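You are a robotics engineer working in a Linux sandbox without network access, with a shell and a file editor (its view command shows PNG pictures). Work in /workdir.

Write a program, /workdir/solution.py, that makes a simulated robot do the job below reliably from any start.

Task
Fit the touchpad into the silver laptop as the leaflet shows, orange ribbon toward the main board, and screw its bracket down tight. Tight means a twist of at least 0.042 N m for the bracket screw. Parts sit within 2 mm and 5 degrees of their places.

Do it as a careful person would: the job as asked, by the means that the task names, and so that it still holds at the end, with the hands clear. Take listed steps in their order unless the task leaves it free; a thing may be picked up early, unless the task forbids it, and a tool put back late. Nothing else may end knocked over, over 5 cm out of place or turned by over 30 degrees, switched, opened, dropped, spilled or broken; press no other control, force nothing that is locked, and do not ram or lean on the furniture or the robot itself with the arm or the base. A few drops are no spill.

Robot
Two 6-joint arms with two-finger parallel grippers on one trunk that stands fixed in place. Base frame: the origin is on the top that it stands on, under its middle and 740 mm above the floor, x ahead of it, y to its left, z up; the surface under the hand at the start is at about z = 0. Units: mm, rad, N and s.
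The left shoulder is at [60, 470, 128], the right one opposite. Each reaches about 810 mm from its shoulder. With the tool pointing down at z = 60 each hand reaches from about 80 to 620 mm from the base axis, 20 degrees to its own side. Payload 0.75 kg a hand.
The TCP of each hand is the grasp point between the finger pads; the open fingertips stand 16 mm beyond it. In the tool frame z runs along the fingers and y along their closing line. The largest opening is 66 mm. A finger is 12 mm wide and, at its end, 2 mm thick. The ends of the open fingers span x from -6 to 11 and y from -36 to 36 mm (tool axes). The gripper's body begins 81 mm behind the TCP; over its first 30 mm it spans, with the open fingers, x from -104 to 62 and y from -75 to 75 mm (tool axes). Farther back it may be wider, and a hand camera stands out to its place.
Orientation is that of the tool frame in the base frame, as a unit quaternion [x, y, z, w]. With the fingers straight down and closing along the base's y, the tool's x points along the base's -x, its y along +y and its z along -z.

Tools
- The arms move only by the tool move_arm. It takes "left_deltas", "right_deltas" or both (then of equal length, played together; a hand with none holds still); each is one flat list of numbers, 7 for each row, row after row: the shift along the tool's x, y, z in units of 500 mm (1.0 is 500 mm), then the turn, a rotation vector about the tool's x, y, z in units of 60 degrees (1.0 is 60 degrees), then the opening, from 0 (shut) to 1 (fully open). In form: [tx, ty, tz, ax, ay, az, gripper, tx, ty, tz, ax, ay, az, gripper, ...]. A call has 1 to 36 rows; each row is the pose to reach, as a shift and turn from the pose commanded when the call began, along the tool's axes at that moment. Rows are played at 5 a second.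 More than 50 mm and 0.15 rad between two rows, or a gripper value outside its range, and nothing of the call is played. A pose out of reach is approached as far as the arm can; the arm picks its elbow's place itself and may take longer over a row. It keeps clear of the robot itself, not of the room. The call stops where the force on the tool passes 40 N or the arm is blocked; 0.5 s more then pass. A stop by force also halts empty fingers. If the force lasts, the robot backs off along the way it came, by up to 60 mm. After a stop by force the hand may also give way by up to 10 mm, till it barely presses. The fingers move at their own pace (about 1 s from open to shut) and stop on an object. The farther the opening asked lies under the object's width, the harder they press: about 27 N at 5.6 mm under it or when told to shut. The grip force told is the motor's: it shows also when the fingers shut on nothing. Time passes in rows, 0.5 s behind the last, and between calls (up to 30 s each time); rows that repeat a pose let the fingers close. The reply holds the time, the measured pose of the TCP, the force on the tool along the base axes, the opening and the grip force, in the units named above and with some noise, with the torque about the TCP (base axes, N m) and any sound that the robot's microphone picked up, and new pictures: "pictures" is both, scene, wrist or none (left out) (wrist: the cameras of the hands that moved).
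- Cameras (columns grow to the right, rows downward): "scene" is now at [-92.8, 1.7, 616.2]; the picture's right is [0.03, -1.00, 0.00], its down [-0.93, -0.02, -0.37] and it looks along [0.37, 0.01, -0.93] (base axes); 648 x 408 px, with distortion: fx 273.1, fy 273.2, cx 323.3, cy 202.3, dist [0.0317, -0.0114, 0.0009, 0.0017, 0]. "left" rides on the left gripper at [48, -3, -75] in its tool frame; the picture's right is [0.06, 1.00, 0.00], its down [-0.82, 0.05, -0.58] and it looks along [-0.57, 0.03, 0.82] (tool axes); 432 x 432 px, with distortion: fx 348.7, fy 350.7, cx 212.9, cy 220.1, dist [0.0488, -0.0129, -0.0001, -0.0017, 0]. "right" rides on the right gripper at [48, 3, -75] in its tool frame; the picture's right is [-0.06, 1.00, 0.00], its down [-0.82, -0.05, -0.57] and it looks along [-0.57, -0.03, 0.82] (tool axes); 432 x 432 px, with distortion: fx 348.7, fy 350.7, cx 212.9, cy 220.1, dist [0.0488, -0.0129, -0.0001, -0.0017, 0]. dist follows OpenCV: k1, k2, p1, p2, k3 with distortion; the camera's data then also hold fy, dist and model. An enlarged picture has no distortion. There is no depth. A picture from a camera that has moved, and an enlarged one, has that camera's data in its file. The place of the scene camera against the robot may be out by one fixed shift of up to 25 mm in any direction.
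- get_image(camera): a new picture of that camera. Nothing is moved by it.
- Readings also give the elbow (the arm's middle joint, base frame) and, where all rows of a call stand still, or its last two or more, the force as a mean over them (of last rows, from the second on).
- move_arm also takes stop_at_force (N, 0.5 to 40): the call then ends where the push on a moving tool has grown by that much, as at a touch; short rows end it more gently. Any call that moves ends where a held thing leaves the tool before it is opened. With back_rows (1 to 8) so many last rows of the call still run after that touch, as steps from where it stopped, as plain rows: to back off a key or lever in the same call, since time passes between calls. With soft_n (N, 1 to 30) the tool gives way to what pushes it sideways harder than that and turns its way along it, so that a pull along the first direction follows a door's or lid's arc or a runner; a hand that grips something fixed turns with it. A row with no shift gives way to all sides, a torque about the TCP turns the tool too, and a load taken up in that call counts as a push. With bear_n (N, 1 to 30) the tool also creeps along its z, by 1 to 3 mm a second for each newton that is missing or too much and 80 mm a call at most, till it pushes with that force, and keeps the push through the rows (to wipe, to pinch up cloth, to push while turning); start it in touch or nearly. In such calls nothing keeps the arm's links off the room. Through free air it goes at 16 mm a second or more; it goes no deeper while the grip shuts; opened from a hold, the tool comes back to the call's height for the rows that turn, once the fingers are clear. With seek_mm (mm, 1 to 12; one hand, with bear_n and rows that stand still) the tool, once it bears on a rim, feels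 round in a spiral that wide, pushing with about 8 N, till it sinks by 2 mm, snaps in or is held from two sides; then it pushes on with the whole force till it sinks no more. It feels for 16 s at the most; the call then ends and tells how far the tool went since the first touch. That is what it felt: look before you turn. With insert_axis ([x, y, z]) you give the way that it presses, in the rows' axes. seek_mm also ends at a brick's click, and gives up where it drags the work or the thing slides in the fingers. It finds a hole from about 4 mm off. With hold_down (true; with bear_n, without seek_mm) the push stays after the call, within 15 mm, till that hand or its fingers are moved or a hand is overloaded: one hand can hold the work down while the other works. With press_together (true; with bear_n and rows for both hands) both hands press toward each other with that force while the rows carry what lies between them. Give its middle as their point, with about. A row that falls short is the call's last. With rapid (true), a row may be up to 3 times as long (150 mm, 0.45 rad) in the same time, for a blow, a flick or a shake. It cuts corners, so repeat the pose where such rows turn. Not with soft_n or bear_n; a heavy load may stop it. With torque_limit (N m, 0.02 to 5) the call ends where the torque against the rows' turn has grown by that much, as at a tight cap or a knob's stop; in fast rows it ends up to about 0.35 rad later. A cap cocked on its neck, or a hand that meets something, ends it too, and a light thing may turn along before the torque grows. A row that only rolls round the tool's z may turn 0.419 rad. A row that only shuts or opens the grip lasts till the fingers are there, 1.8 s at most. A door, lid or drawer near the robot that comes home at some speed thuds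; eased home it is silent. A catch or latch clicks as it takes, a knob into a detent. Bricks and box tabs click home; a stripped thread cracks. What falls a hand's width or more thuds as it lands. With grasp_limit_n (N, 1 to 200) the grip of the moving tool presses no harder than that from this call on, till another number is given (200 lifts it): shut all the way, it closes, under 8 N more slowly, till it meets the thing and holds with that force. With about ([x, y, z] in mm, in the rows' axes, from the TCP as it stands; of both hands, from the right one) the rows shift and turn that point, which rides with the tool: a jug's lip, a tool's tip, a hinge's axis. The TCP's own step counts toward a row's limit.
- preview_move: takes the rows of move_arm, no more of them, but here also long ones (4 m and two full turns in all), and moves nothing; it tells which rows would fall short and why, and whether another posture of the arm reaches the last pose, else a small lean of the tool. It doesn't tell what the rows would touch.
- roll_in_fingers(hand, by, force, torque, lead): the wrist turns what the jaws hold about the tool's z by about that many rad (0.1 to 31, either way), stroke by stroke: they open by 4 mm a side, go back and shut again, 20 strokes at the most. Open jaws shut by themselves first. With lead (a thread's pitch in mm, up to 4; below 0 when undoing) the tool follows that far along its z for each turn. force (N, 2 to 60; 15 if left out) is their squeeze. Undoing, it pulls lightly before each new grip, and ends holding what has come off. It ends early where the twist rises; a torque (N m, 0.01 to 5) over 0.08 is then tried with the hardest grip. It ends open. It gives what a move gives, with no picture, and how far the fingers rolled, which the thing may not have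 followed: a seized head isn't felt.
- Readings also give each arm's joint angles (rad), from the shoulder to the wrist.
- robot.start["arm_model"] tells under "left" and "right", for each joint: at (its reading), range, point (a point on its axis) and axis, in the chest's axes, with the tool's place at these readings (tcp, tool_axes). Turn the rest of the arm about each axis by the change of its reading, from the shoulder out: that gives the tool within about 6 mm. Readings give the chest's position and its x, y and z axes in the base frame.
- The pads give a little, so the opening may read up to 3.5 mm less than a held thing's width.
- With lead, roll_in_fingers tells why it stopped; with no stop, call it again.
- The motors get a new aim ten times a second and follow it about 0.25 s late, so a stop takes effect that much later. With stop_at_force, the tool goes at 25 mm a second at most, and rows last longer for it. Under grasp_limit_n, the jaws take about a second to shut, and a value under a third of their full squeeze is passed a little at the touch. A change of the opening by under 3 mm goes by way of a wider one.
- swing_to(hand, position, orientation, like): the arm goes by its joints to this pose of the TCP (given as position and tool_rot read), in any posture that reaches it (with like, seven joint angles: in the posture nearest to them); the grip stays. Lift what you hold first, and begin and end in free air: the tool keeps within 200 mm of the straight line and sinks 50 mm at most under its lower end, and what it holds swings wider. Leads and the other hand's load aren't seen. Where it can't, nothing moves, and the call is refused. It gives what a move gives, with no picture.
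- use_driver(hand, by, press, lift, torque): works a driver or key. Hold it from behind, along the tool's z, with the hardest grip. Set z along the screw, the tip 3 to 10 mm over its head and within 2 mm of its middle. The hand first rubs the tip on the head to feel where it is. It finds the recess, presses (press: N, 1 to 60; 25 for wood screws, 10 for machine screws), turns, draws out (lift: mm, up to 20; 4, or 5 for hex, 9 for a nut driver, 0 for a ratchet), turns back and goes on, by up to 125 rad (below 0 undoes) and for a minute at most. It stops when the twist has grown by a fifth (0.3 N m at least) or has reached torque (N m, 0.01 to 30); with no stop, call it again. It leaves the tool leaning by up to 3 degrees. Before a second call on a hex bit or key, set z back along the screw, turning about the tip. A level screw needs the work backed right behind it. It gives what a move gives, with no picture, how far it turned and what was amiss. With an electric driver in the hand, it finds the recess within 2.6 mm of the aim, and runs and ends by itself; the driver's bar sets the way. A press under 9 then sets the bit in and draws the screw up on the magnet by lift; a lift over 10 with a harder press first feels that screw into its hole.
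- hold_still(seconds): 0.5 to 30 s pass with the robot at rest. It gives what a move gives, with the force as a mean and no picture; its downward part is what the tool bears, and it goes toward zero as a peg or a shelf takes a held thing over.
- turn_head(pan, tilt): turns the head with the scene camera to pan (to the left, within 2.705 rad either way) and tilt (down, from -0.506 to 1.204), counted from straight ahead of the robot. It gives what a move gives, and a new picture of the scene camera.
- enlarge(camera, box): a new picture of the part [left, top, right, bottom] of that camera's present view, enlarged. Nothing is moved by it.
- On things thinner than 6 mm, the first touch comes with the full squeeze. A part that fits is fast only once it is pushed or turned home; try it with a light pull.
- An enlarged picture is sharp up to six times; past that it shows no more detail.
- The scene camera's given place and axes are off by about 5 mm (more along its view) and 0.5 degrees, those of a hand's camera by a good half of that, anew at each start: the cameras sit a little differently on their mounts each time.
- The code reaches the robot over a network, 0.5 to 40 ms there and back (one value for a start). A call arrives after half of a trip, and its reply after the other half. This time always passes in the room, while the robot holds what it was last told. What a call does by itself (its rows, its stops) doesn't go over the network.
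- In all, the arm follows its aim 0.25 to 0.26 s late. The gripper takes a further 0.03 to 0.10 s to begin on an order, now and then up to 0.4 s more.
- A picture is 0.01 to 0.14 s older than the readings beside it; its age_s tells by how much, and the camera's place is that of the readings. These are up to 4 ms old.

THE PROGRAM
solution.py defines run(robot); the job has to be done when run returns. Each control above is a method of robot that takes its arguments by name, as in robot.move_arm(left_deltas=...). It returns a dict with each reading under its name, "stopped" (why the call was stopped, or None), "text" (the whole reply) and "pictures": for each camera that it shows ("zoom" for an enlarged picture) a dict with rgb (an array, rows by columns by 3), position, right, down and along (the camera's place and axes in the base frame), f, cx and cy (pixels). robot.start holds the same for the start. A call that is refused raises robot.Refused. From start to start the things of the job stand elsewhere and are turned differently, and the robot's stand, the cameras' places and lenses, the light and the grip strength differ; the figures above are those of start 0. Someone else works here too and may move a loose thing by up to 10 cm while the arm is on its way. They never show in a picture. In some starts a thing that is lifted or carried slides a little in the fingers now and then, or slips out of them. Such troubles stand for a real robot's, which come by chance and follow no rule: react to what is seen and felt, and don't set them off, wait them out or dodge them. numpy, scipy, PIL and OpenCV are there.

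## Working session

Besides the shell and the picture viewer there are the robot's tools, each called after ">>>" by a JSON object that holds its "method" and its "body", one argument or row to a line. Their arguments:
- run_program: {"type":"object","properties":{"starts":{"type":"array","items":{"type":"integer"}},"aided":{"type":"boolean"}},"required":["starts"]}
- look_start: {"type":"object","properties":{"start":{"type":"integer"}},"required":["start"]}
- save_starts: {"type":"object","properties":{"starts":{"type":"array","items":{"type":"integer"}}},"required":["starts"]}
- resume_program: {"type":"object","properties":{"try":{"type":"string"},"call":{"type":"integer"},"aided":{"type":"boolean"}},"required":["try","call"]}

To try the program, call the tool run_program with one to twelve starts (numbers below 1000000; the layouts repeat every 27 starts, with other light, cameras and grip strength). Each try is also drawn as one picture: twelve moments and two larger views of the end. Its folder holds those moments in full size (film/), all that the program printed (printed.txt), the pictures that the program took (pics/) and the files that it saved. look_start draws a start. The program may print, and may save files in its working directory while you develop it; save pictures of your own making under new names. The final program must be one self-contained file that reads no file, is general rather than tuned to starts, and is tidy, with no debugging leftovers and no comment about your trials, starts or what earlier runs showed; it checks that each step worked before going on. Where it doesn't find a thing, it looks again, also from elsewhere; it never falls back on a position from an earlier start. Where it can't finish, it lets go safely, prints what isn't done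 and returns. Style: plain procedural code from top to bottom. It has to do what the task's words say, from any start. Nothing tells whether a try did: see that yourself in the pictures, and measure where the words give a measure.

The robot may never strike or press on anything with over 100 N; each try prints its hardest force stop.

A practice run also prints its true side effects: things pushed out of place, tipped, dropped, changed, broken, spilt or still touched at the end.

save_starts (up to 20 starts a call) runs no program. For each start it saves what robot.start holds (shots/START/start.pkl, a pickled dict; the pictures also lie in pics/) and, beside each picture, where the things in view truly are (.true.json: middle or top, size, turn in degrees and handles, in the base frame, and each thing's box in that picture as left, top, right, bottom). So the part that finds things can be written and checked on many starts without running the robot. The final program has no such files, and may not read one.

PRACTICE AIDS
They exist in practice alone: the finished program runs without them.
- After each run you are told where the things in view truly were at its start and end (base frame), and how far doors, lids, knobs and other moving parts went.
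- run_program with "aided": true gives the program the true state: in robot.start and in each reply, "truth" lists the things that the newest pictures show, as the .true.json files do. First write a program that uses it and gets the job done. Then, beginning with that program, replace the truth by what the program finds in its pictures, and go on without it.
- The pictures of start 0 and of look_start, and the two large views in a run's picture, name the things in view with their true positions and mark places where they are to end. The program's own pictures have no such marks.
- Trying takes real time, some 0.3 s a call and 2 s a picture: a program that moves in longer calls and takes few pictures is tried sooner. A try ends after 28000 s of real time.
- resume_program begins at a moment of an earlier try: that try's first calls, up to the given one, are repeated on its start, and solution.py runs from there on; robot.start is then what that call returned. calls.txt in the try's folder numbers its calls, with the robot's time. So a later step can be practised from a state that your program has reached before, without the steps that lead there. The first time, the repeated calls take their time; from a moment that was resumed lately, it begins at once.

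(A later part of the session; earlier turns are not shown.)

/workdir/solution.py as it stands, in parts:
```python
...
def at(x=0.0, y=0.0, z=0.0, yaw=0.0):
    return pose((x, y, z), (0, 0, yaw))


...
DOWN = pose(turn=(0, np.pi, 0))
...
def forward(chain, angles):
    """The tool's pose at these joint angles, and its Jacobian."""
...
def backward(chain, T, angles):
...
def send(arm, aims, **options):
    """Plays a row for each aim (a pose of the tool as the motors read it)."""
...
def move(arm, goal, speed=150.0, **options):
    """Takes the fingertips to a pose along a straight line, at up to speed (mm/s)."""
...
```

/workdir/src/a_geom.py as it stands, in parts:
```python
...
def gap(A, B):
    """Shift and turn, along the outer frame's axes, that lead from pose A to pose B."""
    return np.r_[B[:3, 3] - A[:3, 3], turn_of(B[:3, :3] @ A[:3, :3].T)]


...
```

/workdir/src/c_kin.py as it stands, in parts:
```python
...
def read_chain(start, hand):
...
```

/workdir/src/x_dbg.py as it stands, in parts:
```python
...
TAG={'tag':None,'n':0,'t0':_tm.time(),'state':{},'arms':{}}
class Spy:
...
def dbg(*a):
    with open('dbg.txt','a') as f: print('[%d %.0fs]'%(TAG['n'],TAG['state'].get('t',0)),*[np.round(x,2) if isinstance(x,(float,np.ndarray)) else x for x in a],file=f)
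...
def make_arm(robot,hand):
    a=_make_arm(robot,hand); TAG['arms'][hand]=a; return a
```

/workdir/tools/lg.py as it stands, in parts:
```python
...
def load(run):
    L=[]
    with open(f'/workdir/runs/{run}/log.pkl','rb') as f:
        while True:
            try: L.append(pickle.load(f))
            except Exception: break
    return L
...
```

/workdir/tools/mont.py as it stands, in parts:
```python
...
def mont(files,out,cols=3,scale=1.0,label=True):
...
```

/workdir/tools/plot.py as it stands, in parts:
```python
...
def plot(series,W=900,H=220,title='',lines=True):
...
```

```bash
cd /workdir; cat runs/009_start3/dbg.txt
```

```text
[6 15s] move [-0.22  0.41 -1.24 -0.19  0.14  0.12]
[26 30s] 0 20 -0.1,-2.2,-4.2 | -0.6,-0.3,-2.4 | -0.6,-0.0,-2.1 | -0.2,-0.7,-2.5 | 0.1,-1.4,-1.9 | 0.3,0.1,-0.5 | 0.2,-0.2,-0.6 | 0.3,0.0,-0.6 | 0.4,0.5,-0.4 | 0.4,0.2,0.6 | 0.4,-0.0,0.1 | 0.4,0.1,1.7 | 0.2,0.5,2.0 | 0.4,0.8,1.8 | 0.3,0.7,1.6 | 0.3,0.3,0.8 | 0.3,0.1,0.6 | -0.2,-1.1,-1.0 | -0.1,0.0,0.4 | 0.3,1.0,0.6
[46 45s] -1.5 20 -0.1,-0.0,-0.6 | -0.2,-1.2,-0.6 | 0.1,0.0,1.2 | 0.1,1.3,1.2 | -0.2,0.4,0.1 | -0.3,-0.0,0.1 | -0.3,-0.2,0.3 | -0.2,0.1,0.6 | -0.2,0.6,0.6 | -0.1,-0.9,-1.8 | -0.6,-1.6,-2.0 | -0.2,-0.3,1.0 | -0.1,-0.1,1.3 | -0.1,-0.0,1.5 | 0.1,0.4,1.7 | -0.2,-0.1,1.5 | -0.3,0.6,2.2 | -0.2,0.6,1.8 | 0.3,-0.4,0.7 | -0.4,0.6,0.4
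[59 55s] -3 13 -0.7,0.1,0.3 | -0.7,-0.1,-0.7 | 0.0,0.7,-0.5 | 0.0,0.6,-0.4 | 0.1,0.7,-0.3 | -0.4,-0.4,0.1 | -0.0,1.0,0.2 | 0.5,-1.0,-0.4 | 0.7,-0.4,-0.3 | 0.6,-0.1,-0.4 | 0.6,0.0,-0.2 | 0.5,0.1,0.0 | 0.1,0.1,0.0
[74 66s] -4.5 15 0.2,0.3,1.4 | 0.3,-0.2,-1.1 | 0.2,-1.3,-0.8 | -0.0,0.1,0.4 | -0.3,1.2,0.3 | -0.2,0.9,0.5 | 0.1,-2.2,-1.7 | 0.2,-0.8,-0.4 | 0.3,-0.3,-0.3 | 0.5,1.3,1.2 | 0.3,0.9,0.6 | -0.0,0.4,0.6 | -0.3,-0.7,-0.4 | -0.0,-0.0,-0.6 | -0.0,-0.1,-0.4
[74 66s] [[-1.0, -12.0, -5.0, 16.0, 1.0, -9.0], [3.0, 13.0, 7.0, 1.0, 1.0, 1.0]]
[76 68s] move [-0.2  -0.6   0.99 -0.11  0.    0.14]
[77 69s] 0 1 0.1,0.2,-0.1
[78 70s] -1.5 1 -0.1,-0.0,0.2
[83 73s] -3 5 -0.2,-0.1,1.0 | 0.0,1.1,0.5 | -0.3,-0.9,-0.6 | -0.1,-0.5,-0.0 | -0.1,0.2,-0.0
[85 75s] -4.5 2 0.2,0.1,0.5 | -0.2,0.0,-0.1
[85 75s] [[-1.0, -11.0, -7.0, 16.0, 3.0, -6.0], [3.0, 13.0, 8.0, 1.0, 4.0, 1.0]]
[87 77s] move [ 0.81 -0.39  0.39 -0.1   0.03  0.03]
[99 86s] 0 12 1.1,0.3,-0.8 | 1.0,-0.2,-0.7 | 0.6,0.0,0.8 | -0.3,0.6,-0.6 | -0.3,-0.6,0.3 | -0.5,-0.1,0.7 | -0.5,0.1,0.7 | -0.4,0.0,0.3 | -0.4,0.1,0.2 | 0.5,0.2,0.0 | 0.4,-0.1,0.0 | -0.3,0.0,0.2
[102 88s] -1.5 3 -0.1,-0.6,-1.3 | 0.0,0.4,1.5 | 0.1,-0.3,0.0
[109 93s] -3 7 0.0,-0.5,-0.6 | 0.4,0.5,0.5 | 0.4,0.2,0.3 | 0.1,-1.3,-1.7 | -0.0,0.6,1.2 | -0.0,1.2,-0.3 | -0.2,-0.1,0.2
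[123 104s] -4.5 14 -0.1,0.1,1.2 | 0.9,-0.9,-2.0 | 0.8,-1.0,-0.1 | 1.1,0.2,-0.6 | -0.0,0.4,-0.1 | -0.1,-0.7,0.3 | -0.2,-0.8,0.5 | 0.2,0.9,0.5 | -0.1,-0.4,0.4 | -0.0,-0.3,0.2 | 0.1,0.3,-0.4 | -0.1,-0.6,-0.0 | -0.2,-0.9,0.5 | -0.1,0.0,-0.1
[123 104s] [[1.0, -11.0, -6.0, 16.0, -1.0, -2.0], [3.0, 15.0, 9.0, 1.0, 2.0, 1.0]]
[125 106s] move [-0.48  0.1  -0.94 -0.29  0.04 -0.2 ]
[127 108s] 0 2 -0.7,0.2,-0.2 | 0.2,-0.1,0.2
[133 112s] -1.5 6 0.4,-0.3,0.1 | 0.4,-0.1,0.3 | 0.1,0.8,0.6 | -0.2,-1.5,-1.8 | 0.2,1.1,1.8 | -0.1,-0.3,-0.2
[152 126s] -3 19 -0.2,-0.3,-0.5 | 0.2,1.0,0.2 | 0.3,-0.6,0.1 | -0.7,-0.4,-0.7 | -0.4,0.5,0.2 | 0.7,0.4,0.3 | -0.2,-0.9,-0.8 | -0.5,0.6,0.9 | -0.6,-1.3,-0.7 | -0.2,-1.0,-1.4 | 0.4,0.0,-0.2 | 0.4,0.2,1.2 | 0.2,0.0,0.8 | 0.1,-0.4,-1.1 | 0.1,-0.6,0.1 | 0.4,0.1,0.1 | 0.5,0.2,-0.3 | -0.3,-0.7,0.5 | -0.2,-0.2,0.3
[172 141s] -4.5 20 -0.1,0.1,0.8 | -0.1,-0.1,-1.8 | -0.2,-0.3,0.4 | 0.3,1.4,1.5 | 0.2,1.3,1.0 | 0.5,0.7,0.7 | -0.3,-0.5,-1.5 | -0.8,-0.8,-1.0 | 0.9,-0.5,-0.6 | -1.4,-0.0,-0.2 | -0.7,1.1,1.3 | 0.5,0.6,0.4 | 0.2,-0.6,-0.4 | 0.3,-0.7,-0.7 | 0.1,0.8,0.9 | -0.1,0.9,0.9 | -0.2,0.3,0.5 | -0.4,-0.5,-0.3 | -0.4,-0.5,-0.3 | -0.3,-0.4,-0.2
[172 141s] [[-3.0, -11.0, -4.0, 16.0, -1.0, -7.0], [2.0, 13.0, 8.0, 1.0, 1.0, 1.0]]
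[176 148s] move [ 0.24  0.42 -0.24  0.18 -0.09  0.18]
[186 155s] 0 10 1.0,0.2,-0.5 | 0.9,0.4,0.0 | 0.8,0.2,0.8 | 0.4,-0.2,-0.9 | -0.3,-0.0,-0.6 | 0.2,0.3,0.3 | -1.1,-0.1,-0.1 | -0.9,-0.1,-0.1 | 0.5,-0.1,0.1 | 0.1,-0.0,-0.2
[187 156s] -1.5 1 -0.2,-0.2,-0.1
[203 168s] -3 16 0.5,-0.9,0.2 | 0.5,-0.4,-0.3 | -0.3,0.8,0.3 | -0.3,1.2,1.4 | -0.3,0.5,0.4 | 0.3,0.1,-0.5 | 0.2,-0.0,-0.5 | -0.3,0.1,0.6 | -0.3,-0.0,-0.5 | 0.1,0.4,0.3 | -0.9,0.2,0.2 | 0.4,0.0,-0.0 | 0.4,-0.0,-0.0 | 0.4,0.0,-0.0 | 0.4,0.0,-0.0 | 0.2,0.1,0.1
[206 170s] -4.5 3 0.1,0.5,1.0 | 0.1,0.5,0.0 | 0.1,-0.0,-0.1
[206 170s] [[-1.0, -3.0, -7.0, 19.0, -1.0, -8.0], [3.0, 7.0, 8.0, 2.0, 3.0, 1.0]]
[208 172s] move [-0.04 -0.44  0.55  0.15 -0.01  0.04]
[216 178s] 0 8 0.1,-0.7,-1.1 | 0.2,-0.3,-0.1 | 0.3,0.5,0.4 | 0.3,0.9,0.4 | 0.4,-0.2,0.6 | 0.1,0.3,-0.5 | 0.1,0.4,-0.5 | 0.1,-0.2,-0.2
[221 182s] -1.5 5 0.0,-0.6,0.4 | 0.0,-0.5,0.3 | 0.0,-0.3,0.4 | -0.8,0.3,-0.4 | 0.1,-0.2,-0.1
[230 189s] -3 9 0.2,-1.6,-0.2 | 0.1,-0.0,-0.8 | -0.9,0.2,0.7 | -0.7,-0.0,0.1 | 0.2,-0.7,-0.3 | -0.1,0.8,1.7 | -0.2,0.0,-0.6 | -0.4,-0.2,-0.1 | -0.1,-0.1,0.0
[231 190s] -4.5 1 -0.1,-0.2,0.1
[231 190s] [[-5.0, -3.0, -6.0, 22.0, -2.0, -12.0], [3.0, 7.0, 9.0, 1.0, 2.0, 2.0]]
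[233 192s] move [-0.28 -1.31  0.84  0.05  0.07 -0.01]
[240 197s] 0 7 -0.5,0.1,-0.6 | 0.4,0.3,0.5 | 0.3,0.1,0.4 | -0.3,-0.3,-0.4 | -0.7,-0.2,0.2 | 0.1,0.8,0.5 | 0.2,-0.1,-0.3
[245 201s] -1.5 5 -0.4,-0.5,-1.4 | 0.6,0.6,0.6 | -0.4,-0.9,-0.3 | 0.4,-0.3,-0.3 | 0.1,0.2,0.1
[247 202s] -3 2 -0.3,-0.1,-0.5 | 0.1,-0.1,-0.1
[249 204s] -4.5 2 0.2,-0.2,-0.5 | -0.1,0.1,-0.3
[249 204s] [[-4.0, -2.0, -9.0, 20.0, 0.0, -11.0], [3.0, 7.0, 9.0, 1.0, 2.0, 1.0]]
[251 206s] move [ 1.53 -1.17 -0.43  0.02  0.02 -0.01]
[271 221s] 0 20 0.2,-0.4,-1.2 | -0.5,0.3,-0.5 | -0.8,0.7,1.1 | -0.7,0.6,-0.5 | -0.1,0.6,0.1 | -0.1,0.9,1.2 | -0.1,-1.1,-0.4 | -0.2,-0.7,-0.8 | -0.0,0.6,1.5 | -0.2,-0.3,0.8 | -0.3,0.1,-0.4 | 0.2,0.4,0.3 | 0.3,-0.9,-0.6 | 0.3,0.5,0.5 | 0.2,0.2,0.3 | 0.2,0.1,0.2 | -0.1,-0.1,-0.4 | 0.0,0.2,0.9 | 0.0,0.2,0.8 | 0.0,0.3,0.8
[276 225s] -1.5 5 0.1,-0.6,-1.2 | -0.1,0.5,-0.0 | -0.1,0.9,1.1 | 0.4,-0.4,-0.3 | 0.2,-0.2,-0.1
[279 227s] -3 3 -0.4,0.1,-0.1 | -0.3,0.3,-0.1 | 0.0,0.2,0.3
[280 228s] -4.5 1 -0.1,0.1,0.1
[280 228s] [[-7.0, -2.0, -8.0, 21.0, -0.0, -18.0], [3.0, 7.0, 7.0, 2.0, 1.0, 3.0]]
```

```bash
cd /workdir; cat src/[a-w]_*.py src/x_dbg.py - > solution.py <<'EOF'
def run(robot):
    robot=Spy(robot)
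    Lf,A=make_arm(robot,'left'),make_arm(robot,'right')
    move(Lf,at(250,367,220)@DOWN)
    move(A,at(200,-150,230)@DOWN)
    base=at(140,-28,70,np.pi/2)@DOWN
    move(A,at(z=50)@base); move(A,base)
    q0=backward(A['chain'],A['aim'],A['angles'])
    F=lambda q:forward(A['chain'],q)[0]
    def rec(): dbg(TAG['tag'],((A['angles']-q0)*1000).round(1),A['reply']['right_position'])
    TAG['tag']='E1'
    for i in range(14): send(A,[F(q0)]); rec()
    TAG['tag']='E2'; d=np.array([20,-45,-40,40,40,40])/1000
    for i in range(12): send(A,[F(q0+d),F(q0+d),F(q0+d/2),F(q0)]); rec()
    TAG['tag']='E3'
    for i in range(12): send(A,[F(q0+d),F(q0+d),F(q0+d/2),F(q0+d/4),F(q0+d/8),F(q0+d/16),F(q0),F(q0),F(q0)]); rec()
    TAG['tag']='E4'
    for i in range(8): send(A,[F(q0)]*12); rec()
EOF
```

```text
(no output)
```

>>> {"method": "run_program", "body": {
  "starts": [3]
}}

```text
start 3: the program ran to its end; ended at 91 s after 50 calls; force stops 0; side effects: none; picture: runs/010_start3/film.png
truly, at the start (base frame, mm): green touchpad middle [266.0, 362.0, 14.0], turned -85.0 degrees; touchpad bracket middle [176.0, 359.0, 16.0], turned -90.0 degrees; small screwdriver middle [326.0, -292.0, 76.0], turned -93.0 degrees; screwdriver stand middle [326.0, -292.0, 23.0], turned -93.0 degrees; leaflet middle [496.0, -5.0, 133.0], turned -94.0 degrees; duct tape middle [530.0, -390.0, 24.0], turned -90.0 degrees; silver laptop middle [208.0, 30.0, 10.0], turned -90.0 degrees; blue drive carton middle [250.0, -560.0, 9.0], turned -95.0 degrees; screw rack middle [87.0, -260.0, 7.0], turned -62.0 degrees; parts board middle [221.0, 361.0, 6.0], turned -88.0 degrees; mug middle [520.0, 430.0, 48.0], turned 60.0 degrees; green memory carton middle [110.0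, -570.0, 9.0], turned -86.0 degrees
truly, at the end (base frame, mm): green touchpad middle [266.0, 362.0, 14.0], turned -85.0 degrees; touchpad bracket middle [176.0, 359.0, 16.0], turned -90.0 degrees; silver laptop middle [208.0, 30.0, 10.0], turned -90.0 degrees; parts board middle [221.0, 361.0, 6.0], turned -88.0 degrees; screw rack middle [87.0, -260.0, 7.0], turned -62.0 degrees; small screwdriver middle [326.0, -292.0, 76.0], turned -93.0 degrees; mug middle [520.0, 430.0, 48.0], turned 60.0 degrees; leaflet middle [496.0, -5.0, 133.0], turned -94.0 degrees
```

```bash
cd /workdir; cut -d' ' -f3- runs/010_start3/dbg.txt | tr -s ' '
```

```text
E1 [ -1.9 3.2 -11.9 -15.3 12.3 8.4] [142.0, -24.3, 88.0]
E1 [ -1.5 3.4 -11.3 -15. 12.5 8.5] [141.7, -24.5, 87.7]
E1 [ -1.3 3.7 -11. -15. 12.5 8.5] [141.6, -24.6, 87.5]
E1 [ -1.3 3.6 -10.2 -15.1 12.1 8.5] [141.6, -24.7, 87.3]
E1 [ -1.1 4. -10.1 -15.1 12. 8.3] [141.5, -24.7, 87.1]
E1 [ -1.1 3.7 -9.3 -15.1 10.8 8.3] [141.5, -24.7, 87.0]
E1 [ -1.1 4. -9.1 -15.2 10.8 8.3] [141.5, -24.8, 86.8]
E1 [ -1. 4.2 -8.7 -15.1 10.8 8.3] [141.4, -24.9, 86.6]
E1 [ -1.5 3.9 -7.9 -15.3 10.1 8.2] [141.7, -25.0, 86.5]
E1 [ -1.6 4.2 -7.7 -15.3 10. 8.2] [141.7, -25.1, 86.3]
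E1 [ -1.6 4.5 -7.8 -15.3 10.2 8.2] [141.7, -25.1, 86.2]
E1 [ -1.4 4.6 -7.5 -15.3 10.3 8.2] [141.6, -25.2, 86.1]
E1 [ -1.4 4.8 -7.5 -15.3 10.2 8.2] [141.6, -25.2, 86.0]
E1 [ -1.3 4.6 -7.5 -15.3 10.8 8.2] [141.5, -25.3, 86.1]
E2 [ 4. 0.1 -6.1 -13.3 4.7 8.6] [139.0, -23.8, 87.7]
E2 [ 3. -3.3 -4.5 -14. 5.3 8.4] [139.5, -24.4, 88.8]
E2 [ 6.4 -3.6 -2.5 -15.1 0.6 12.4] [138.2, -23.8, 88.4]
E2 [ 4.8 -4.9 -1.3 -8.5 2.8 12.5] [137.6, -24.4, 88.6]
E2 [ 2.5 -5.6 -4.3 -8.3 8.7 6.1] [138.5, -24.9, 89.8]
E2 [ 2.1 -8. 2.7 -10.3 0.5 5.3] [139.0, -25.3, 88.9]
E2 [ 5.3 -3.2 -4.7 -12.5 7.3 10.1] [138.1, -24.5, 88.8]
E2 [ 5.6 0.5 -12.2 -15.2 10.4 10.4] [138.7, -23.1, 89.3]
E2 [ 2.4 -4.9 -5.1 -8.3 8.3 8.5] [138.6, -24.6, 89.7]
E2 [ 5.7 -2.8 -9.1 -13.1 9.1 10.5] [138.2, -23.6, 89.9]
E2 [ 2.1 -2.3 -5.6 -8.1 3.5 8.4] [138.9, -23.6, 88.7]
E2 [ 4.5 -0.1 -3.2 -13.7 -1.9 10. ] [138.9, -23.3, 87.0]
E3 [ 5.5 -2.2 -3.7 -12.2 4.2 8.5] [138.0, -24.2, 88.1]
E3 [ 5.3 -0.7 -7.2 -10.2 8.8 6.8] [137.7, -24.1, 88.4]
E3 [ 3.8 -0.7 -2.9 -13.6 3.5 8.3] [139.0, -24.5, 87.2]
E3 [ 4.9 -1.6 -4.7 -13.5 3.2 6.3] [138.6, -23.8, 88.1]
E3 [ 4.2 -0.9 -0.9 -13.2 1.6 6.8] [138.7, -24.7, 86.7]
E3 [ 5.4 -0.1 2. -15.2 -2.1 6.6] [138.5, -24.8, 85.5]
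E3 [ 4.5 -2.3 -1.2 -12. 1.3 6.7] [138.4, -24.4, 87.4]
E3 [ 5.7 -0.1 -5. -13.3 3.6 6.2] [138.2, -23.8, 87.5]
E3 [ 4.4 0.9 -6.3 -8.7 6.4 5.1] [137.9, -23.9, 87.4]
E3 [ 2.1 -0.8 -4.5 -8.2 5.4 8.4] [138.8, -24.4, 87.7]
E3 [ 4.5 -0.7 -7.4 -12.3 1.9 10.5] [138.7, -22.8, 88.5]
E3 [ 3.4 -0.8 -3.6 -12.5 3.5 3.6] [139.0, -24.3, 87.4]
E4 [ 3.4 -0.6 -1. -13.1 2.7 3.6] [139.0, -25.0, 86.6]
E4 [ 3.5 0.1 -0.2 -13.3 2.4 3.6] [139.0, -25.2, 86.1]
E4 [ 3.2 1.7 -0.4 -13.6 1.9 3.6] [139.2, -25.1, 85.4]
E4 [ 2.6 2.2 0.1 -13.2 1.9 3.5] [139.3, -25.3, 85.0]
E4 [ 2.8 3. 0.1 -13.1 2.2 3.5] [139.2, -25.4, 84.7]
E4 [ 2.6 3.4 0.4 -13.2 2.1 3.5] [139.3, -25.5, 84.4]
E4 [ 2.7 3.9 0.3 -13.5 2.2 5.1] [139.3, -25.5, 84.2]
E4 [ 2.5 4.5 0.1 -13.5 2.2 5.1] [139.4, -25.5, 84.0]
```

```bash
cd /workdir; python3 - <<'EOF'
from tools.vz import *
L=load('009_start3'); h='right'; ch=read_chain(L[0],h)
E=[];M=[];dT=[]
for a,b in zip(L[7:172],L[8:173]):
    if len(a['kw']['right_deltas'])>7: continue
    A,B=a['arms'][h],b['arms'][h]
    E.append(backward(ch,B['aim'],A['angles'])-A['angles']); M.append(B['angles']-A['angles']); dT.append(gap(A['aim'],B['aim']))
E=np.array(E)*1000;M=np.array(M)*1000
mont([plot([(E[k::1,j][:55],M[k:,j][:55]) for k in (0,55,110)],W=460,H=300,title='j%d'%j,lines=False) for j in range(6)],'/tmp/a.png',3)
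EOF
```

```text
(no output)
```

View /tmp/a.png

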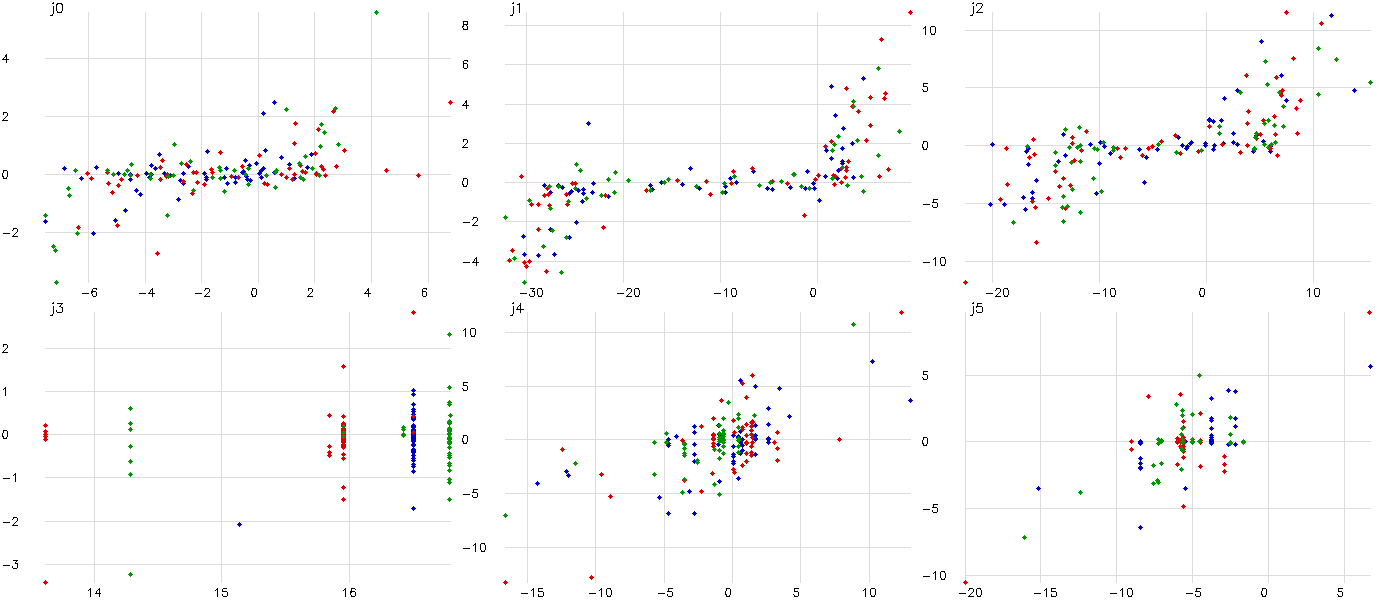

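```bash
cd /workdir; ls; ls src tools runs; cat src/a_geom.py src/b_vision.py
```

```text
pics
runs
shots
solution.py
src
start0
tools
runs:
003_start4
004_start0
005_start0
006_start0
007_start0
007_start2
007_start3
007_start9
008_start0
009_start3
010_start3

src:
a_geom.py
b_vision.py
c_kin.py
d_motion.py
kin.py
x0.py
x_dbg.py

tools:
lg.py
mont.py
plot.py
vz.py
import cv2
import numpy as np
from scipy.spatial.transform import Rotation

# ---------------------------------------------------------------- poses (4 x 4, mm and rad)


def pose(shift=(0, 0, 0), turn=(0, 0, 0)):
    T = np.eye(4)
    T[:3, :3] = cv2.Rodrigues(np.array(turn, float))[0]
    T[:3, 3] = shift
    return T


def at(x=0.0, y=0.0, z=0.0, yaw=0.0):
    return pose((x, y, z), (0, 0, yaw))


def inv(T):
    return np.linalg.inv(T)


def apply(T, points):
    return np.asarray(points, float) @ T[:3, :3].T + T[:3, 3]


def turn_of(T):
    return Rotation.from_matrix(T[:3, :3]).as_rotvec()


def yaw_of(T):
    return float(np.arctan2(T[1, 0], T[0, 0]))


def tilt_of(T):
    return float(np.arccos(min(1.0, abs(T[2, 2]))))


def wrap(angle, period=2 * np.pi):
    return (angle + period / 2) % period - period / 2


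def norm(v):
    return float(np.linalg.norm(v))


def gap(A, B):
    """Shift and turn, along the outer frame's axes, that lead from pose A to pose B."""
    return np.r_[B[:3, 3] - A[:3, 3], turn_of(B[:3, :3] @ A[:3, :3].T)]


DOWN = pose(turn=(0, np.pi, 0))


# ---------------------------------------------------------------- finding outlines in pictures
#
# An outline is an array with one row for each edge point: its place (3), the edge's direction (3), the way out
# of the shape (3), the colour mix that is greater inside than outside (3) and the height of the wall below it.

LIGHT = np.array([1, 1, 1]) / 3
WARM = np.array([1.0, 0, -1.0])
GREEN = np.array([-1.0, 2.0, -1.0])


def line(a, b, colour, wall=0.0, step=1.5):
    """An edge from a to b, with the inside on its left."""
    a, b = np.array(a, float), np.array(b, float)
    count = max(2, round(norm(b - a) / step))
    along = (b - a) / norm(b - a)
    places = a + np.outer((np.arange(count) + 0.5) / count, b - a)
    return np.c_[places, np.tile(np.r_[along, along[1], -along[0], 0, colour, wall], (count, 1))]


def rectangle(x0, x1, y0, y1, z, colour, wall=0.0, cut=0.7, step=1.5):
    sides = [((x0 + cut, y0), (x1 - cut, y0)), ((x1, y0 + cut), (x1, y1 - cut)),
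             ((x1 - cut, y1), (x0 + cut, y1)), ((x0, y1 - cut), (x0, y0 + cut))]
    return np.vstack([line((*a, z), (*b, z), colour, wall, step) for a, b in sides])


def circle(x, y, z, radius, colour, wall=0.0, count=24, hole=False):
    a = np.arange(count) * 2 * np.pi / count
    out = np.c_[np.cos(a), np.sin(a), 0 * a]
    along = np.c_[-np.sin(a), np.cos(a), 0 * a]
    sign = -1 if hole else 1
    return np.c_[out * radius + (x, y, z), sign * along, sign * out, np.tile(np.r_[colour, wall], (count, 1))]


def project(view, points):
    """Pixels and depths of points that are given in the frame in which the view has its pose."""
    local = apply(inv(view["pose"]), points)
    depth = np.maximum(local[..., 2], 1.0)
    return local[..., :2] / depth[..., None] * view["f"] + (view["cx"], view["cy"]), depth


def on_plane(view, pixel, z):
    ray = view["pose"][:3, :3] @ ((pixel[0] - view["cx"]) / view["f"], (pixel[1] - view["cy"]) / view["f"], 1)
    return view["pose"][:3, 3] + ray * (z - view["pose"][2, 3]) / ray[2]


def sample(image, pixels, border=cv2.BORDER_REPLICATE):
    grid = np.clip(pixels, -1e4, 1e4).astype(np.float32)
    if grid.ndim == 2:
        return cv2.remap(image, grid[None], None, cv2.INTER_LINEAR, borderMode=border)[0]
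    return cv2.remap(image, grid, None, cv2.INTER_LINEAR, borderMode=border)


def make_view(picture, camera):
    rgb = cv2.GaussianBlur(np.asarray(picture["rgb"], np.float32), (0, 0), 0.8)
    clear = np.zeros(rgb.shape[:2], np.uint8)
    clear[3:-3, 3:-3] = 255
    return dict(rgb=rgb, clear=clear, pose=camera, f=picture["f"], cx=picture["cx"], cy=picture["cy"])


def hide(view, corners, margin=2):
    """Marks what lies behind a convex body as not seen."""
    hull = cv2.convexHull(np.clip(project(view, corners)[0], -3e4, 3e4).round().astype(np.int32))
    cv2.fillPoly(view["clear"], [hull], 0)
    cv2.polylines(view["clear"], [hull], True, 0, 2 * int(margin) + 1)


def is_clear(view, pixels):
    return sample(view["clear"], pixels, cv2.BORDER_CONSTANT) == 255


def outward(along, out):
    normals = along[:, ::-1] * (1, -1) / (np.linalg.norm(along, axis=1)[:, None] + 1e-9)
    return normals * np.where((normals * out).sum(1) < 0, -1, 1)[:, None]


def lay_out(view, outline, T):
    """Where an outline at pose T shows: points, pixels, outward normals, doubt (pixels) and what is in sight.

    Where the wall under an edge faces the camera, the edge may show anywhere on that wall."""
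    points = outline[:, :3].copy()
    pixels = project(view, apply(T, points))[0]
    along = project(view, apply(T, points + 0.05 * outline[:, 3:6]))[0] - pixels
    out = project(view, apply(T, points + 0.05 * outline[:, 6:9]))[0] - pixels
    normals = outward(along, out)
    foot = project(view, apply(T, points - np.outer(outline[:, 12], (0, 0, 1))))[0]
    doubt = np.maximum(((foot - pixels) * normals).sum(1), 0) / 2
    points[:, 2] -= (doubt > 0) * outline[:, 12] / 2
    pixels = project(view, apply(T, points))[0]
    return points, pixels, normals, doubt, is_clear(view, pixels)


def find_edges(view, pixels, normals, colours, reach, least=0.03):
    """Looks along each normal for the step in colour; gives its distance in pixels, nan where there is none."""
    steps = np.arange(-np.ceil(reach) - 1.5, np.ceil(reach) + 1.6, 0.5)
    spots = pixels[:, None] + normals[:, None] * steps[:, None]
    side = normals[:, None, ::-1] * (1, -1)
    rgb = sum(sample(view["rgb"], spots + k * side) for k in (-1, 0, 1)) / 3
    value = (rgb * colours[:, None]).sum(2)
    fall = (value[:, :-4] - value[:, 4:]) / 2
    steps = steps[2:-2]
    contrast = fall / (rgb.mean(2)[:, 2:-2] + 20) * is_clear(view, spots[:, 2:-2])
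    peak = (fall[:, 1:-1] >= fall[:, :-2]) & (fall[:, 1:-1] > fall[:, 2:]) & (contrast[:, 1:-1] > least)
    merit = peak * np.sqrt(np.abs(contrast[:, 1:-1])) * np.exp(-0.7 * (steps[1:-1] / reach) ** 2)
    rows, best = np.arange(len(pixels)), merit.argmax(1) + 1
    a, b, c = fall[rows, best - 1], fall[rows, best], fall[rows, best + 1]
    found = steps[best] + 0.25 * (a - c) / np.minimum(a - 2 * b + c, -1e-6)
    return np.where(merit.max(1) > 0, found, np.nan)


def fit(sights, T, slack, reach=3.0, prior=None):
    """Moves a thing from pose T onto its edges in the sights (view, outline), looking up to reach (mm) away.

    slack tells how far the pose may lie from the prior, along and about its own axes (mm, rad). Gives the
    pose, the share of the points in sight that met an edge, and the pose's information matrix."""
    prior = T if prior is None else prior
    stiffness = np.diag(1 / np.square(slack))
    share, information = 0.0, stiffness
    for shrink in (1, 0.7, 0.4, 0.2, 0.1, 0):
        matches, in_sight = [], 0
        for view, outline in sights:
            points, pixels, normals, doubt, seen = lay_out(view, outline, T)
            if seen.sum() < 3:
                continue
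            scale = view["f"] / np.median(project(view, apply(T, points[seen]))[1])
            span = max(2.5, 0.15 * scale, reach * shrink * scale)
            seen &= doubt < span
            if not seen.any():
                continue
            in_sight += seen.sum()
            offset = find_edges(view, pixels[seen], normals[seen], outline[seen, 9:12], span)
            use = np.flatnonzero(seen)[np.isfinite(offset)]
            target = (pixels[use] * normals[use]).sum(1) + offset[np.isfinite(offset)]
            noise = np.hypot(max(0.35, 0.04 * scale, reach * shrink * scale / 4), doubt[use])
            matches.append((view, points[use], normals[use], target, noise))
        if sum(len(match[1]) for match in matches) < 8:
            return T, 0.0, stiffness
        for _ in range(4):
            slopes, misses = [], []
            for view, points, normals, target, noise in matches:
                M = inv(view["pose"]) @ T
                local = apply(M, points)
                flat = local[:, :2] / local[:, 2:]
                pull = np.c_[normals, -(normals * flat).sum(1)] * view["f"] / local[:, 2:] @ M[:3, :3]
                slopes.append(np.c_[pull, np.cross(points, pull)] / noise[:, None])
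                misses.append((target - ((flat * view["f"] + (view["cx"], view["cy"])) * normals).sum(1)) / noise)
            slopes, misses = np.vstack(slopes), np.concatenate(misses)
            weighted = slopes.T / (1 + (misses / 2.5) ** 2) ** 2
            information = weighted @ slopes / 4 + stiffness
            home = gap(np.eye(4), inv(T) @ prior)
            step = np.linalg.solve(information, weighted @ misses / 4 + stiffness @ home)
            T = T @ pose(step[:3], step[3:])
        share = (np.abs(misses) < 2.5).sum() / max(in_sight, 20)
    return T, float(share), information


def search(view, outline, T, radius, yaws, cell=1.0, blur=1.5):
    """The pose in the plane of T, within radius and at one of the yaws, at which the outline matches best."""
    size = int(np.hypot(*outline[:, :2].T).max() / cell * 1.15) + 3
    half = size + int(radius / cell)
    x, y = np.meshgrid(*[np.arange(-half, half + 1) * cell] * 2)
    pixels, depth = project(view, apply(T, np.dstack([x, y, 0 * x])))
    soft = cv2.GaussianBlur(view["rgb"], (0, 0), max(0.3, 0.4 * cell * view["f"] / depth[half, half]))
    flat = cv2.GaussianBlur(np.log(sample(soft, pixels) + 20), (0, 0), blur)
    clear = cv2.erode(is_clear(view, pixels).astype(np.uint8), np.ones((3, 3), np.uint8))
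    fields = []
    for colour in np.unique(outline[:, 9:12], axis=0):
        slope = np.dstack(np.gradient(flat @ colour.astype(np.float32))[::-1])
        slope *= (clear / (np.linalg.norm(slope, axis=2) + 0.06 / blur))[..., None]
        fields.append(((outline[:, 9:12] == colour).all(1), slope.astype(np.float32)))
    eye = apply(inv(T), view["pose"][:3, 3])
    best = (-np.inf, T)
    for yaw in yaws:
        rays = apply(at(yaw=yaw), [outline[:, :3] + 0.05 * way for way in (0, outline[:, 3:6], outline[:, 6:9])]) - eye
        points, along, out = (eye - rays * eye[2] / rays[..., 2:])[..., :2]
        out = outward(along - points, out - points)
        cells = np.clip((points / cell).round().astype(int) + size, 0, 2 * size)
        score = 0
        for chosen, slope in fields:
            stamp = np.zeros((2 * size + 1, 2 * size + 1, 2), np.float32)
            np.add.at(stamp, (cells[chosen, 1], cells[chosen, 0]), -out[chosen])
            score = score + cv2.matchTemplate(slope, stamp, cv2.TM_CCORR) / len(outline)
        _, top, _, (column, row) = cv2.minMaxLoc(score)
        if top > best[0]:
            best = (top, T @ at((column + size - half) * cell, (row + size - half) * cell, 0, yaw))
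    return best[1], best[0]
```

```bash
cd /workdir; cat src/c_kin.py src/d_motion.py src/x_dbg.py
```

```text
# ---------------------------------------------------------------- the arms' kinematics

JOINTS = [0, 1, 3, 4, 5, 6]


def read_chain(start, hand):
    model = start["arm_model"][hand]
    chest = np.array(start["chest position"]).round()
    axes = np.array(model["axis"], float)[JOINTS]
    tool = pose(model["tcp"] + chest, turn_of(np.array(model["tool_axes"]).T))
    return dict(at=np.array(model["at"])[JOINTS], points=np.array(model["point"])[JOINTS] + chest,
                axes=axes / np.linalg.norm(axes, axis=1)[:, None], tool=tool, range=np.array(model["range"])[JOINTS])


def forward(chain, angles):
    """The tool's pose at these joint angles, and its Jacobian."""
    T, axes, points = np.eye(4), [], []
    for axis, point, change in zip(chain["axes"], chain["points"], angles - chain["at"]):
        axes.append(T[:3, :3] @ axis)
        points.append(apply(T, point))
        joint = pose(turn=axis * change)
        joint[:3, 3] = point - joint[:3, :3] @ point
        T = T @ joint
    T = T @ chain["tool"]
    return T, np.vstack([np.cross(axes, T[:3, 3] - points).T, np.transpose(axes)])


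def backward(chain, T, angles):
    for _ in range(40):
        now, jacobian = forward(chain, angles)
        step = np.linalg.lstsq(jacobian, gap(now, T), rcond=None)[0]
        angles = angles + step * min(1, 0.3 / (np.abs(step).max() + 1e-12))
        if np.abs(step).max() < 1e-5:
            break
    return angles


# ---------------------------------------------------------------- moving an arm
#
# An arm is a dict. Its "angles" are the joint readings, and the true angles differ from them by "offset" and by
# a sag that grows with reach. Friction makes each joint stop short of its aim: "lag" holds the middle and the
# half width of that dead band, learnt from every move, so that the aim can be set just beyond the goal.

OPEN = 66.0
FINGERTIP = 15.0


def read_pose(reply, hand):
    return pose(reply[hand + "_position"], Rotation.from_quat(reply[hand + "_tool_rot"]).as_rotvec())


def camera_pose(picture):
    return pose(picture["position"], turn_of(np.c_[picture["right"], picture["down"], picture["along"]]))


def make_arm(robot, hand):
    start = robot.start
    arm = dict(robot=robot, hand=hand, chain=read_chain(start, hand), aim=read_pose(start, hand), opening=OPEN,
               lens=start["pictures"][hand], offset=np.zeros(9),
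               offset_spread=np.diag(np.square([0.02, 0.015, 0.015, 0.05, 0.03, 0.06, 0.01, 0.005, 3.0])),
               lag=np.array([[0, 1.5], [-5, 11], [0, 8], [8, 3], [0, 4], [0, 3]]) / 1000,
               lag_spread=np.tile(np.diag([0.005, 0.003]) ** 2, (6, 1, 1)))
    arm["mount"] = inv(arm["aim"]) @ camera_pose(arm["lens"])
    take_readings(arm, start)
    return arm


def take_readings(arm, reply):
    hand = arm["hand"]
    angles = np.array(reply[hand + "_joint angles"])[JOINTS]
    T, jacobian = forward(arm["chain"], angles)
    weight = 1 / np.repeat([0.06, 0.0012], 3)
    rows = np.vstack([jacobian * weight[:, None], np.eye(6) / 0.0006])
    wanted = np.r_[gap(T, read_pose(reply, hand)) * weight, np.zeros(6)]
    arm.update(angles=angles + np.linalg.lstsq(rows, wanted, rcond=None)[0], reply=reply,
               width=reply[hand + "_gripper_width"], force=np.array(reply[hand + "_wrist_force"]))


def offset_basis(arm, angles):
    """How the true joint angles depend on the six joint offsets and the two sags."""
    levers = -forward(arm["chain"], angles)[1][2] / 450
    return np.c_[np.eye(6), np.diag(levers)[:, 1:3], np.zeros(6)]


def tip_at(arm, angles):
    """The true pose of the point between the fingertips, on the tool's axis."""
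    true = angles + offset_basis(arm, angles) @ arm["offset"]
    return at(z=arm["offset"][8]) @ forward(arm["chain"], true)[0] @ at(z=FINGERTIP)


def tip(arm):
    return tip_at(arm, arm["angles"])


def angles_for(arm, T, near):
    tool = at(z=-arm["offset"][8]) @ T @ at(z=-FINGERTIP)
    true = backward(arm["chain"], tool, near + arm["offset"][:6])
    return true - offset_basis(arm, true - arm["offset"][:6]) @ arm["offset"]


def lose_aim(arm):
    """After a call that moved the aim by itself, takes the aim to be where the arm rests."""
    arm["aim"] = forward(arm["chain"], arm["angles"] + arm["lag"][:, 0])[0]
    arm["lag_spread"][:, 0, 0] += 0.008 ** 2


def learn_lag(arm, before, wanted):
    lag = backward(arm["chain"], arm["aim"], arm["angles"]) - arm["angles"]
    moved = arm["angles"] - before
    drift = 0.0004 + 0.01 * min(norm(moved[:5]), 0.6)
    for j, spread in enumerate(arm["lag_spread"]):
        spread += np.diag([drift, drift / 2]) ** 2
        sliding = abs(moved[j]) > 0.002
        row = np.array([1, np.sign(moved[j] if sliding else wanted[j] - before[j])])
        surprise = lag[j] - row @ arm["lag"][j]
        if sliding or surprise * row[1] > 0:
            gain = spread @ row / (row @ spread @ row + 0.0012 ** 2)
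            arm["lag"][j] += gain * surprise
            spread -= np.outer(gain, row @ spread)
    arm["lag"][:, 1] = np.clip(arm["lag"][:, 1], 0.001, [0.005, 0.02, 0.016, 0.005, 0.007, 0.005])


def send(arm, aims, **options):
    """Plays a row for each aim (a pose of the tool as the motors read it)."""
    rows = []
    for aim in aims:
        step = inv(arm["aim"]) @ aim
        rows += [*(step[:3, 3] / 500), *(turn_of(step) / (np.pi / 3)), arm["opening"] / OPEN]
    reply = arm["robot"].move_arm(**{arm["hand"] + "_deltas": [float(v) for v in rows]}, **options)
    take_readings(arm, reply)
    arm["aim"] = aims[-1]
    if reply["stopped"] or "bear_n" in options:
        lose_aim(arm)
    return reply


def follow(arm, path, learn=True, **options):
    """Takes the joints through a list of angles, each aim set beyond its goal by the joint's lag."""
    before = arm["angles"]
    steps = np.diff([before, *path], axis=0)
    beyond = arm["lag"][:, 0] + arm["lag"][:, 1] * np.clip(steps * len(path) / 0.0008, -1, 1)
    reply = send(arm, [forward(arm["chain"], angles)[0] for angles in path + beyond], **options)
    if learn and not reply["stopped"]:
        learn_lag(arm, before, path[-1])
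    return reply


def move(arm, goal, speed=150.0, **options):
    """Takes the fingertips to a pose along a straight line, at up to speed (mm/s)."""
    start = tip(arm)
    way = gap(start, goal)
    count = int(np.ceil(1.5 * max(norm(way[:3]) / (speed * 0.2), norm(way[3:]) / 0.1, 0.1)))
    if count > 36:
        move(arm, pose(start[:3, 3] + way[:3] / 2, turn_of(pose(turn=way[3:] / 2) @ start)), speed, **options)
        return move(arm, goal, speed, **options)
    path = [arm["angles"]]
    for part in np.arange(1, count + 1) / count:
        part = part ** 2 * (3 - 2 * part)
        between = pose(start[:3, 3] + part * way[:3], turn_of(pose(turn=part * way[3:]) @ start))
        path.append(angles_for(arm, between, path[-1]))
    return follow(arm, path[1:], **options)


def settle(arm, goal, across=0.3, height=0.4, turn=0.012, point=(0, 0, 0), tries=25):
    """Nudges the arm until a point that rides with the fingertips rests at its goal. Tells whether it does."""
    for _ in range(tries):
        now = tip(arm)
        miss = gap(now @ pose(point), goal @ pose(point))
        if norm(miss[:2]) < across and abs(miss[2]) < height and np.abs(miss[3:]).max() < turn:
            return True
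        tool, jacobian = forward(arm["chain"], arm["angles"] + arm["offset"][:6])
        jacobian[:3] += np.cross(jacobian[3:].T, tool[:3, :3] @ np.add(point, (0, 0, FINGERTIP))).T
        step = np.linalg.solve(jacobian, miss)
        step[3:] *= np.abs(step[3:]) > 0.6 * turn
        step[:3] = np.linalg.solve(jacobian[:3, :3], miss[:3] - jacobian[:3, 3:] @ step[3:])
        follow(arm, [arm["angles"] + step])
    return False


import pickle as _pk, time as _tm
TAG={'tag':None,'n':0,'t0':_tm.time(),'state':{},'arms':{}}
class Spy:
    def __init__(s,robot):
        s._r=robot; s.start=robot.start; s.Refused=robot.Refused; s._log('start',{},robot.start)
    def _log(s,name,kw,r):
        TAG['state'].update({k:v for k,v in r.items() if k not in('pictures','truth','text','arm_model')})
        if 'truth' in r: TAG['truth']=r['truth']
        d=dict(r); d['what']=('zoom '+kw['camera']) if name=='enlarge' else name; d['kw']=kw; d['tag']=TAG['tag']; d['state']=dict(TAG['state']); d['n']=TAG['n']; d.setdefault('pictures',{})
        d['arms']={h:{k:v for k,v in a.items() if k not in('robot','reply','lens')} for h,a in TAG['arms'].items()}
        d['real']=_tm.time()-TAG['t0']
        with open('log.pkl','ab') as f: _pk.dump(d,f)
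    def __getattr__(s,name):
        def call(**kw):
            r=getattr(s._r,name)(**kw); TAG['n']+=1; s._log(name,kw,r); return r
        return call
def dbg(*a):
    with open('dbg.txt','a') as f: print('[%d %.0fs]'%(TAG['n'],TAG['state'].get('t',0)),*[np.round(x,2) if isinstance(x,(float,np.ndarray)) else x for x in a],file=f)
np.set_printoptions(suppress=True,linewidth=200)
DEG=np.array([1,1,1,57.3,57.3,57.3])
_make_arm=make_arm
def make_arm(robot,hand):
    a=_make_arm(robot,hand); TAG['arms'][hand]=a; return a
```

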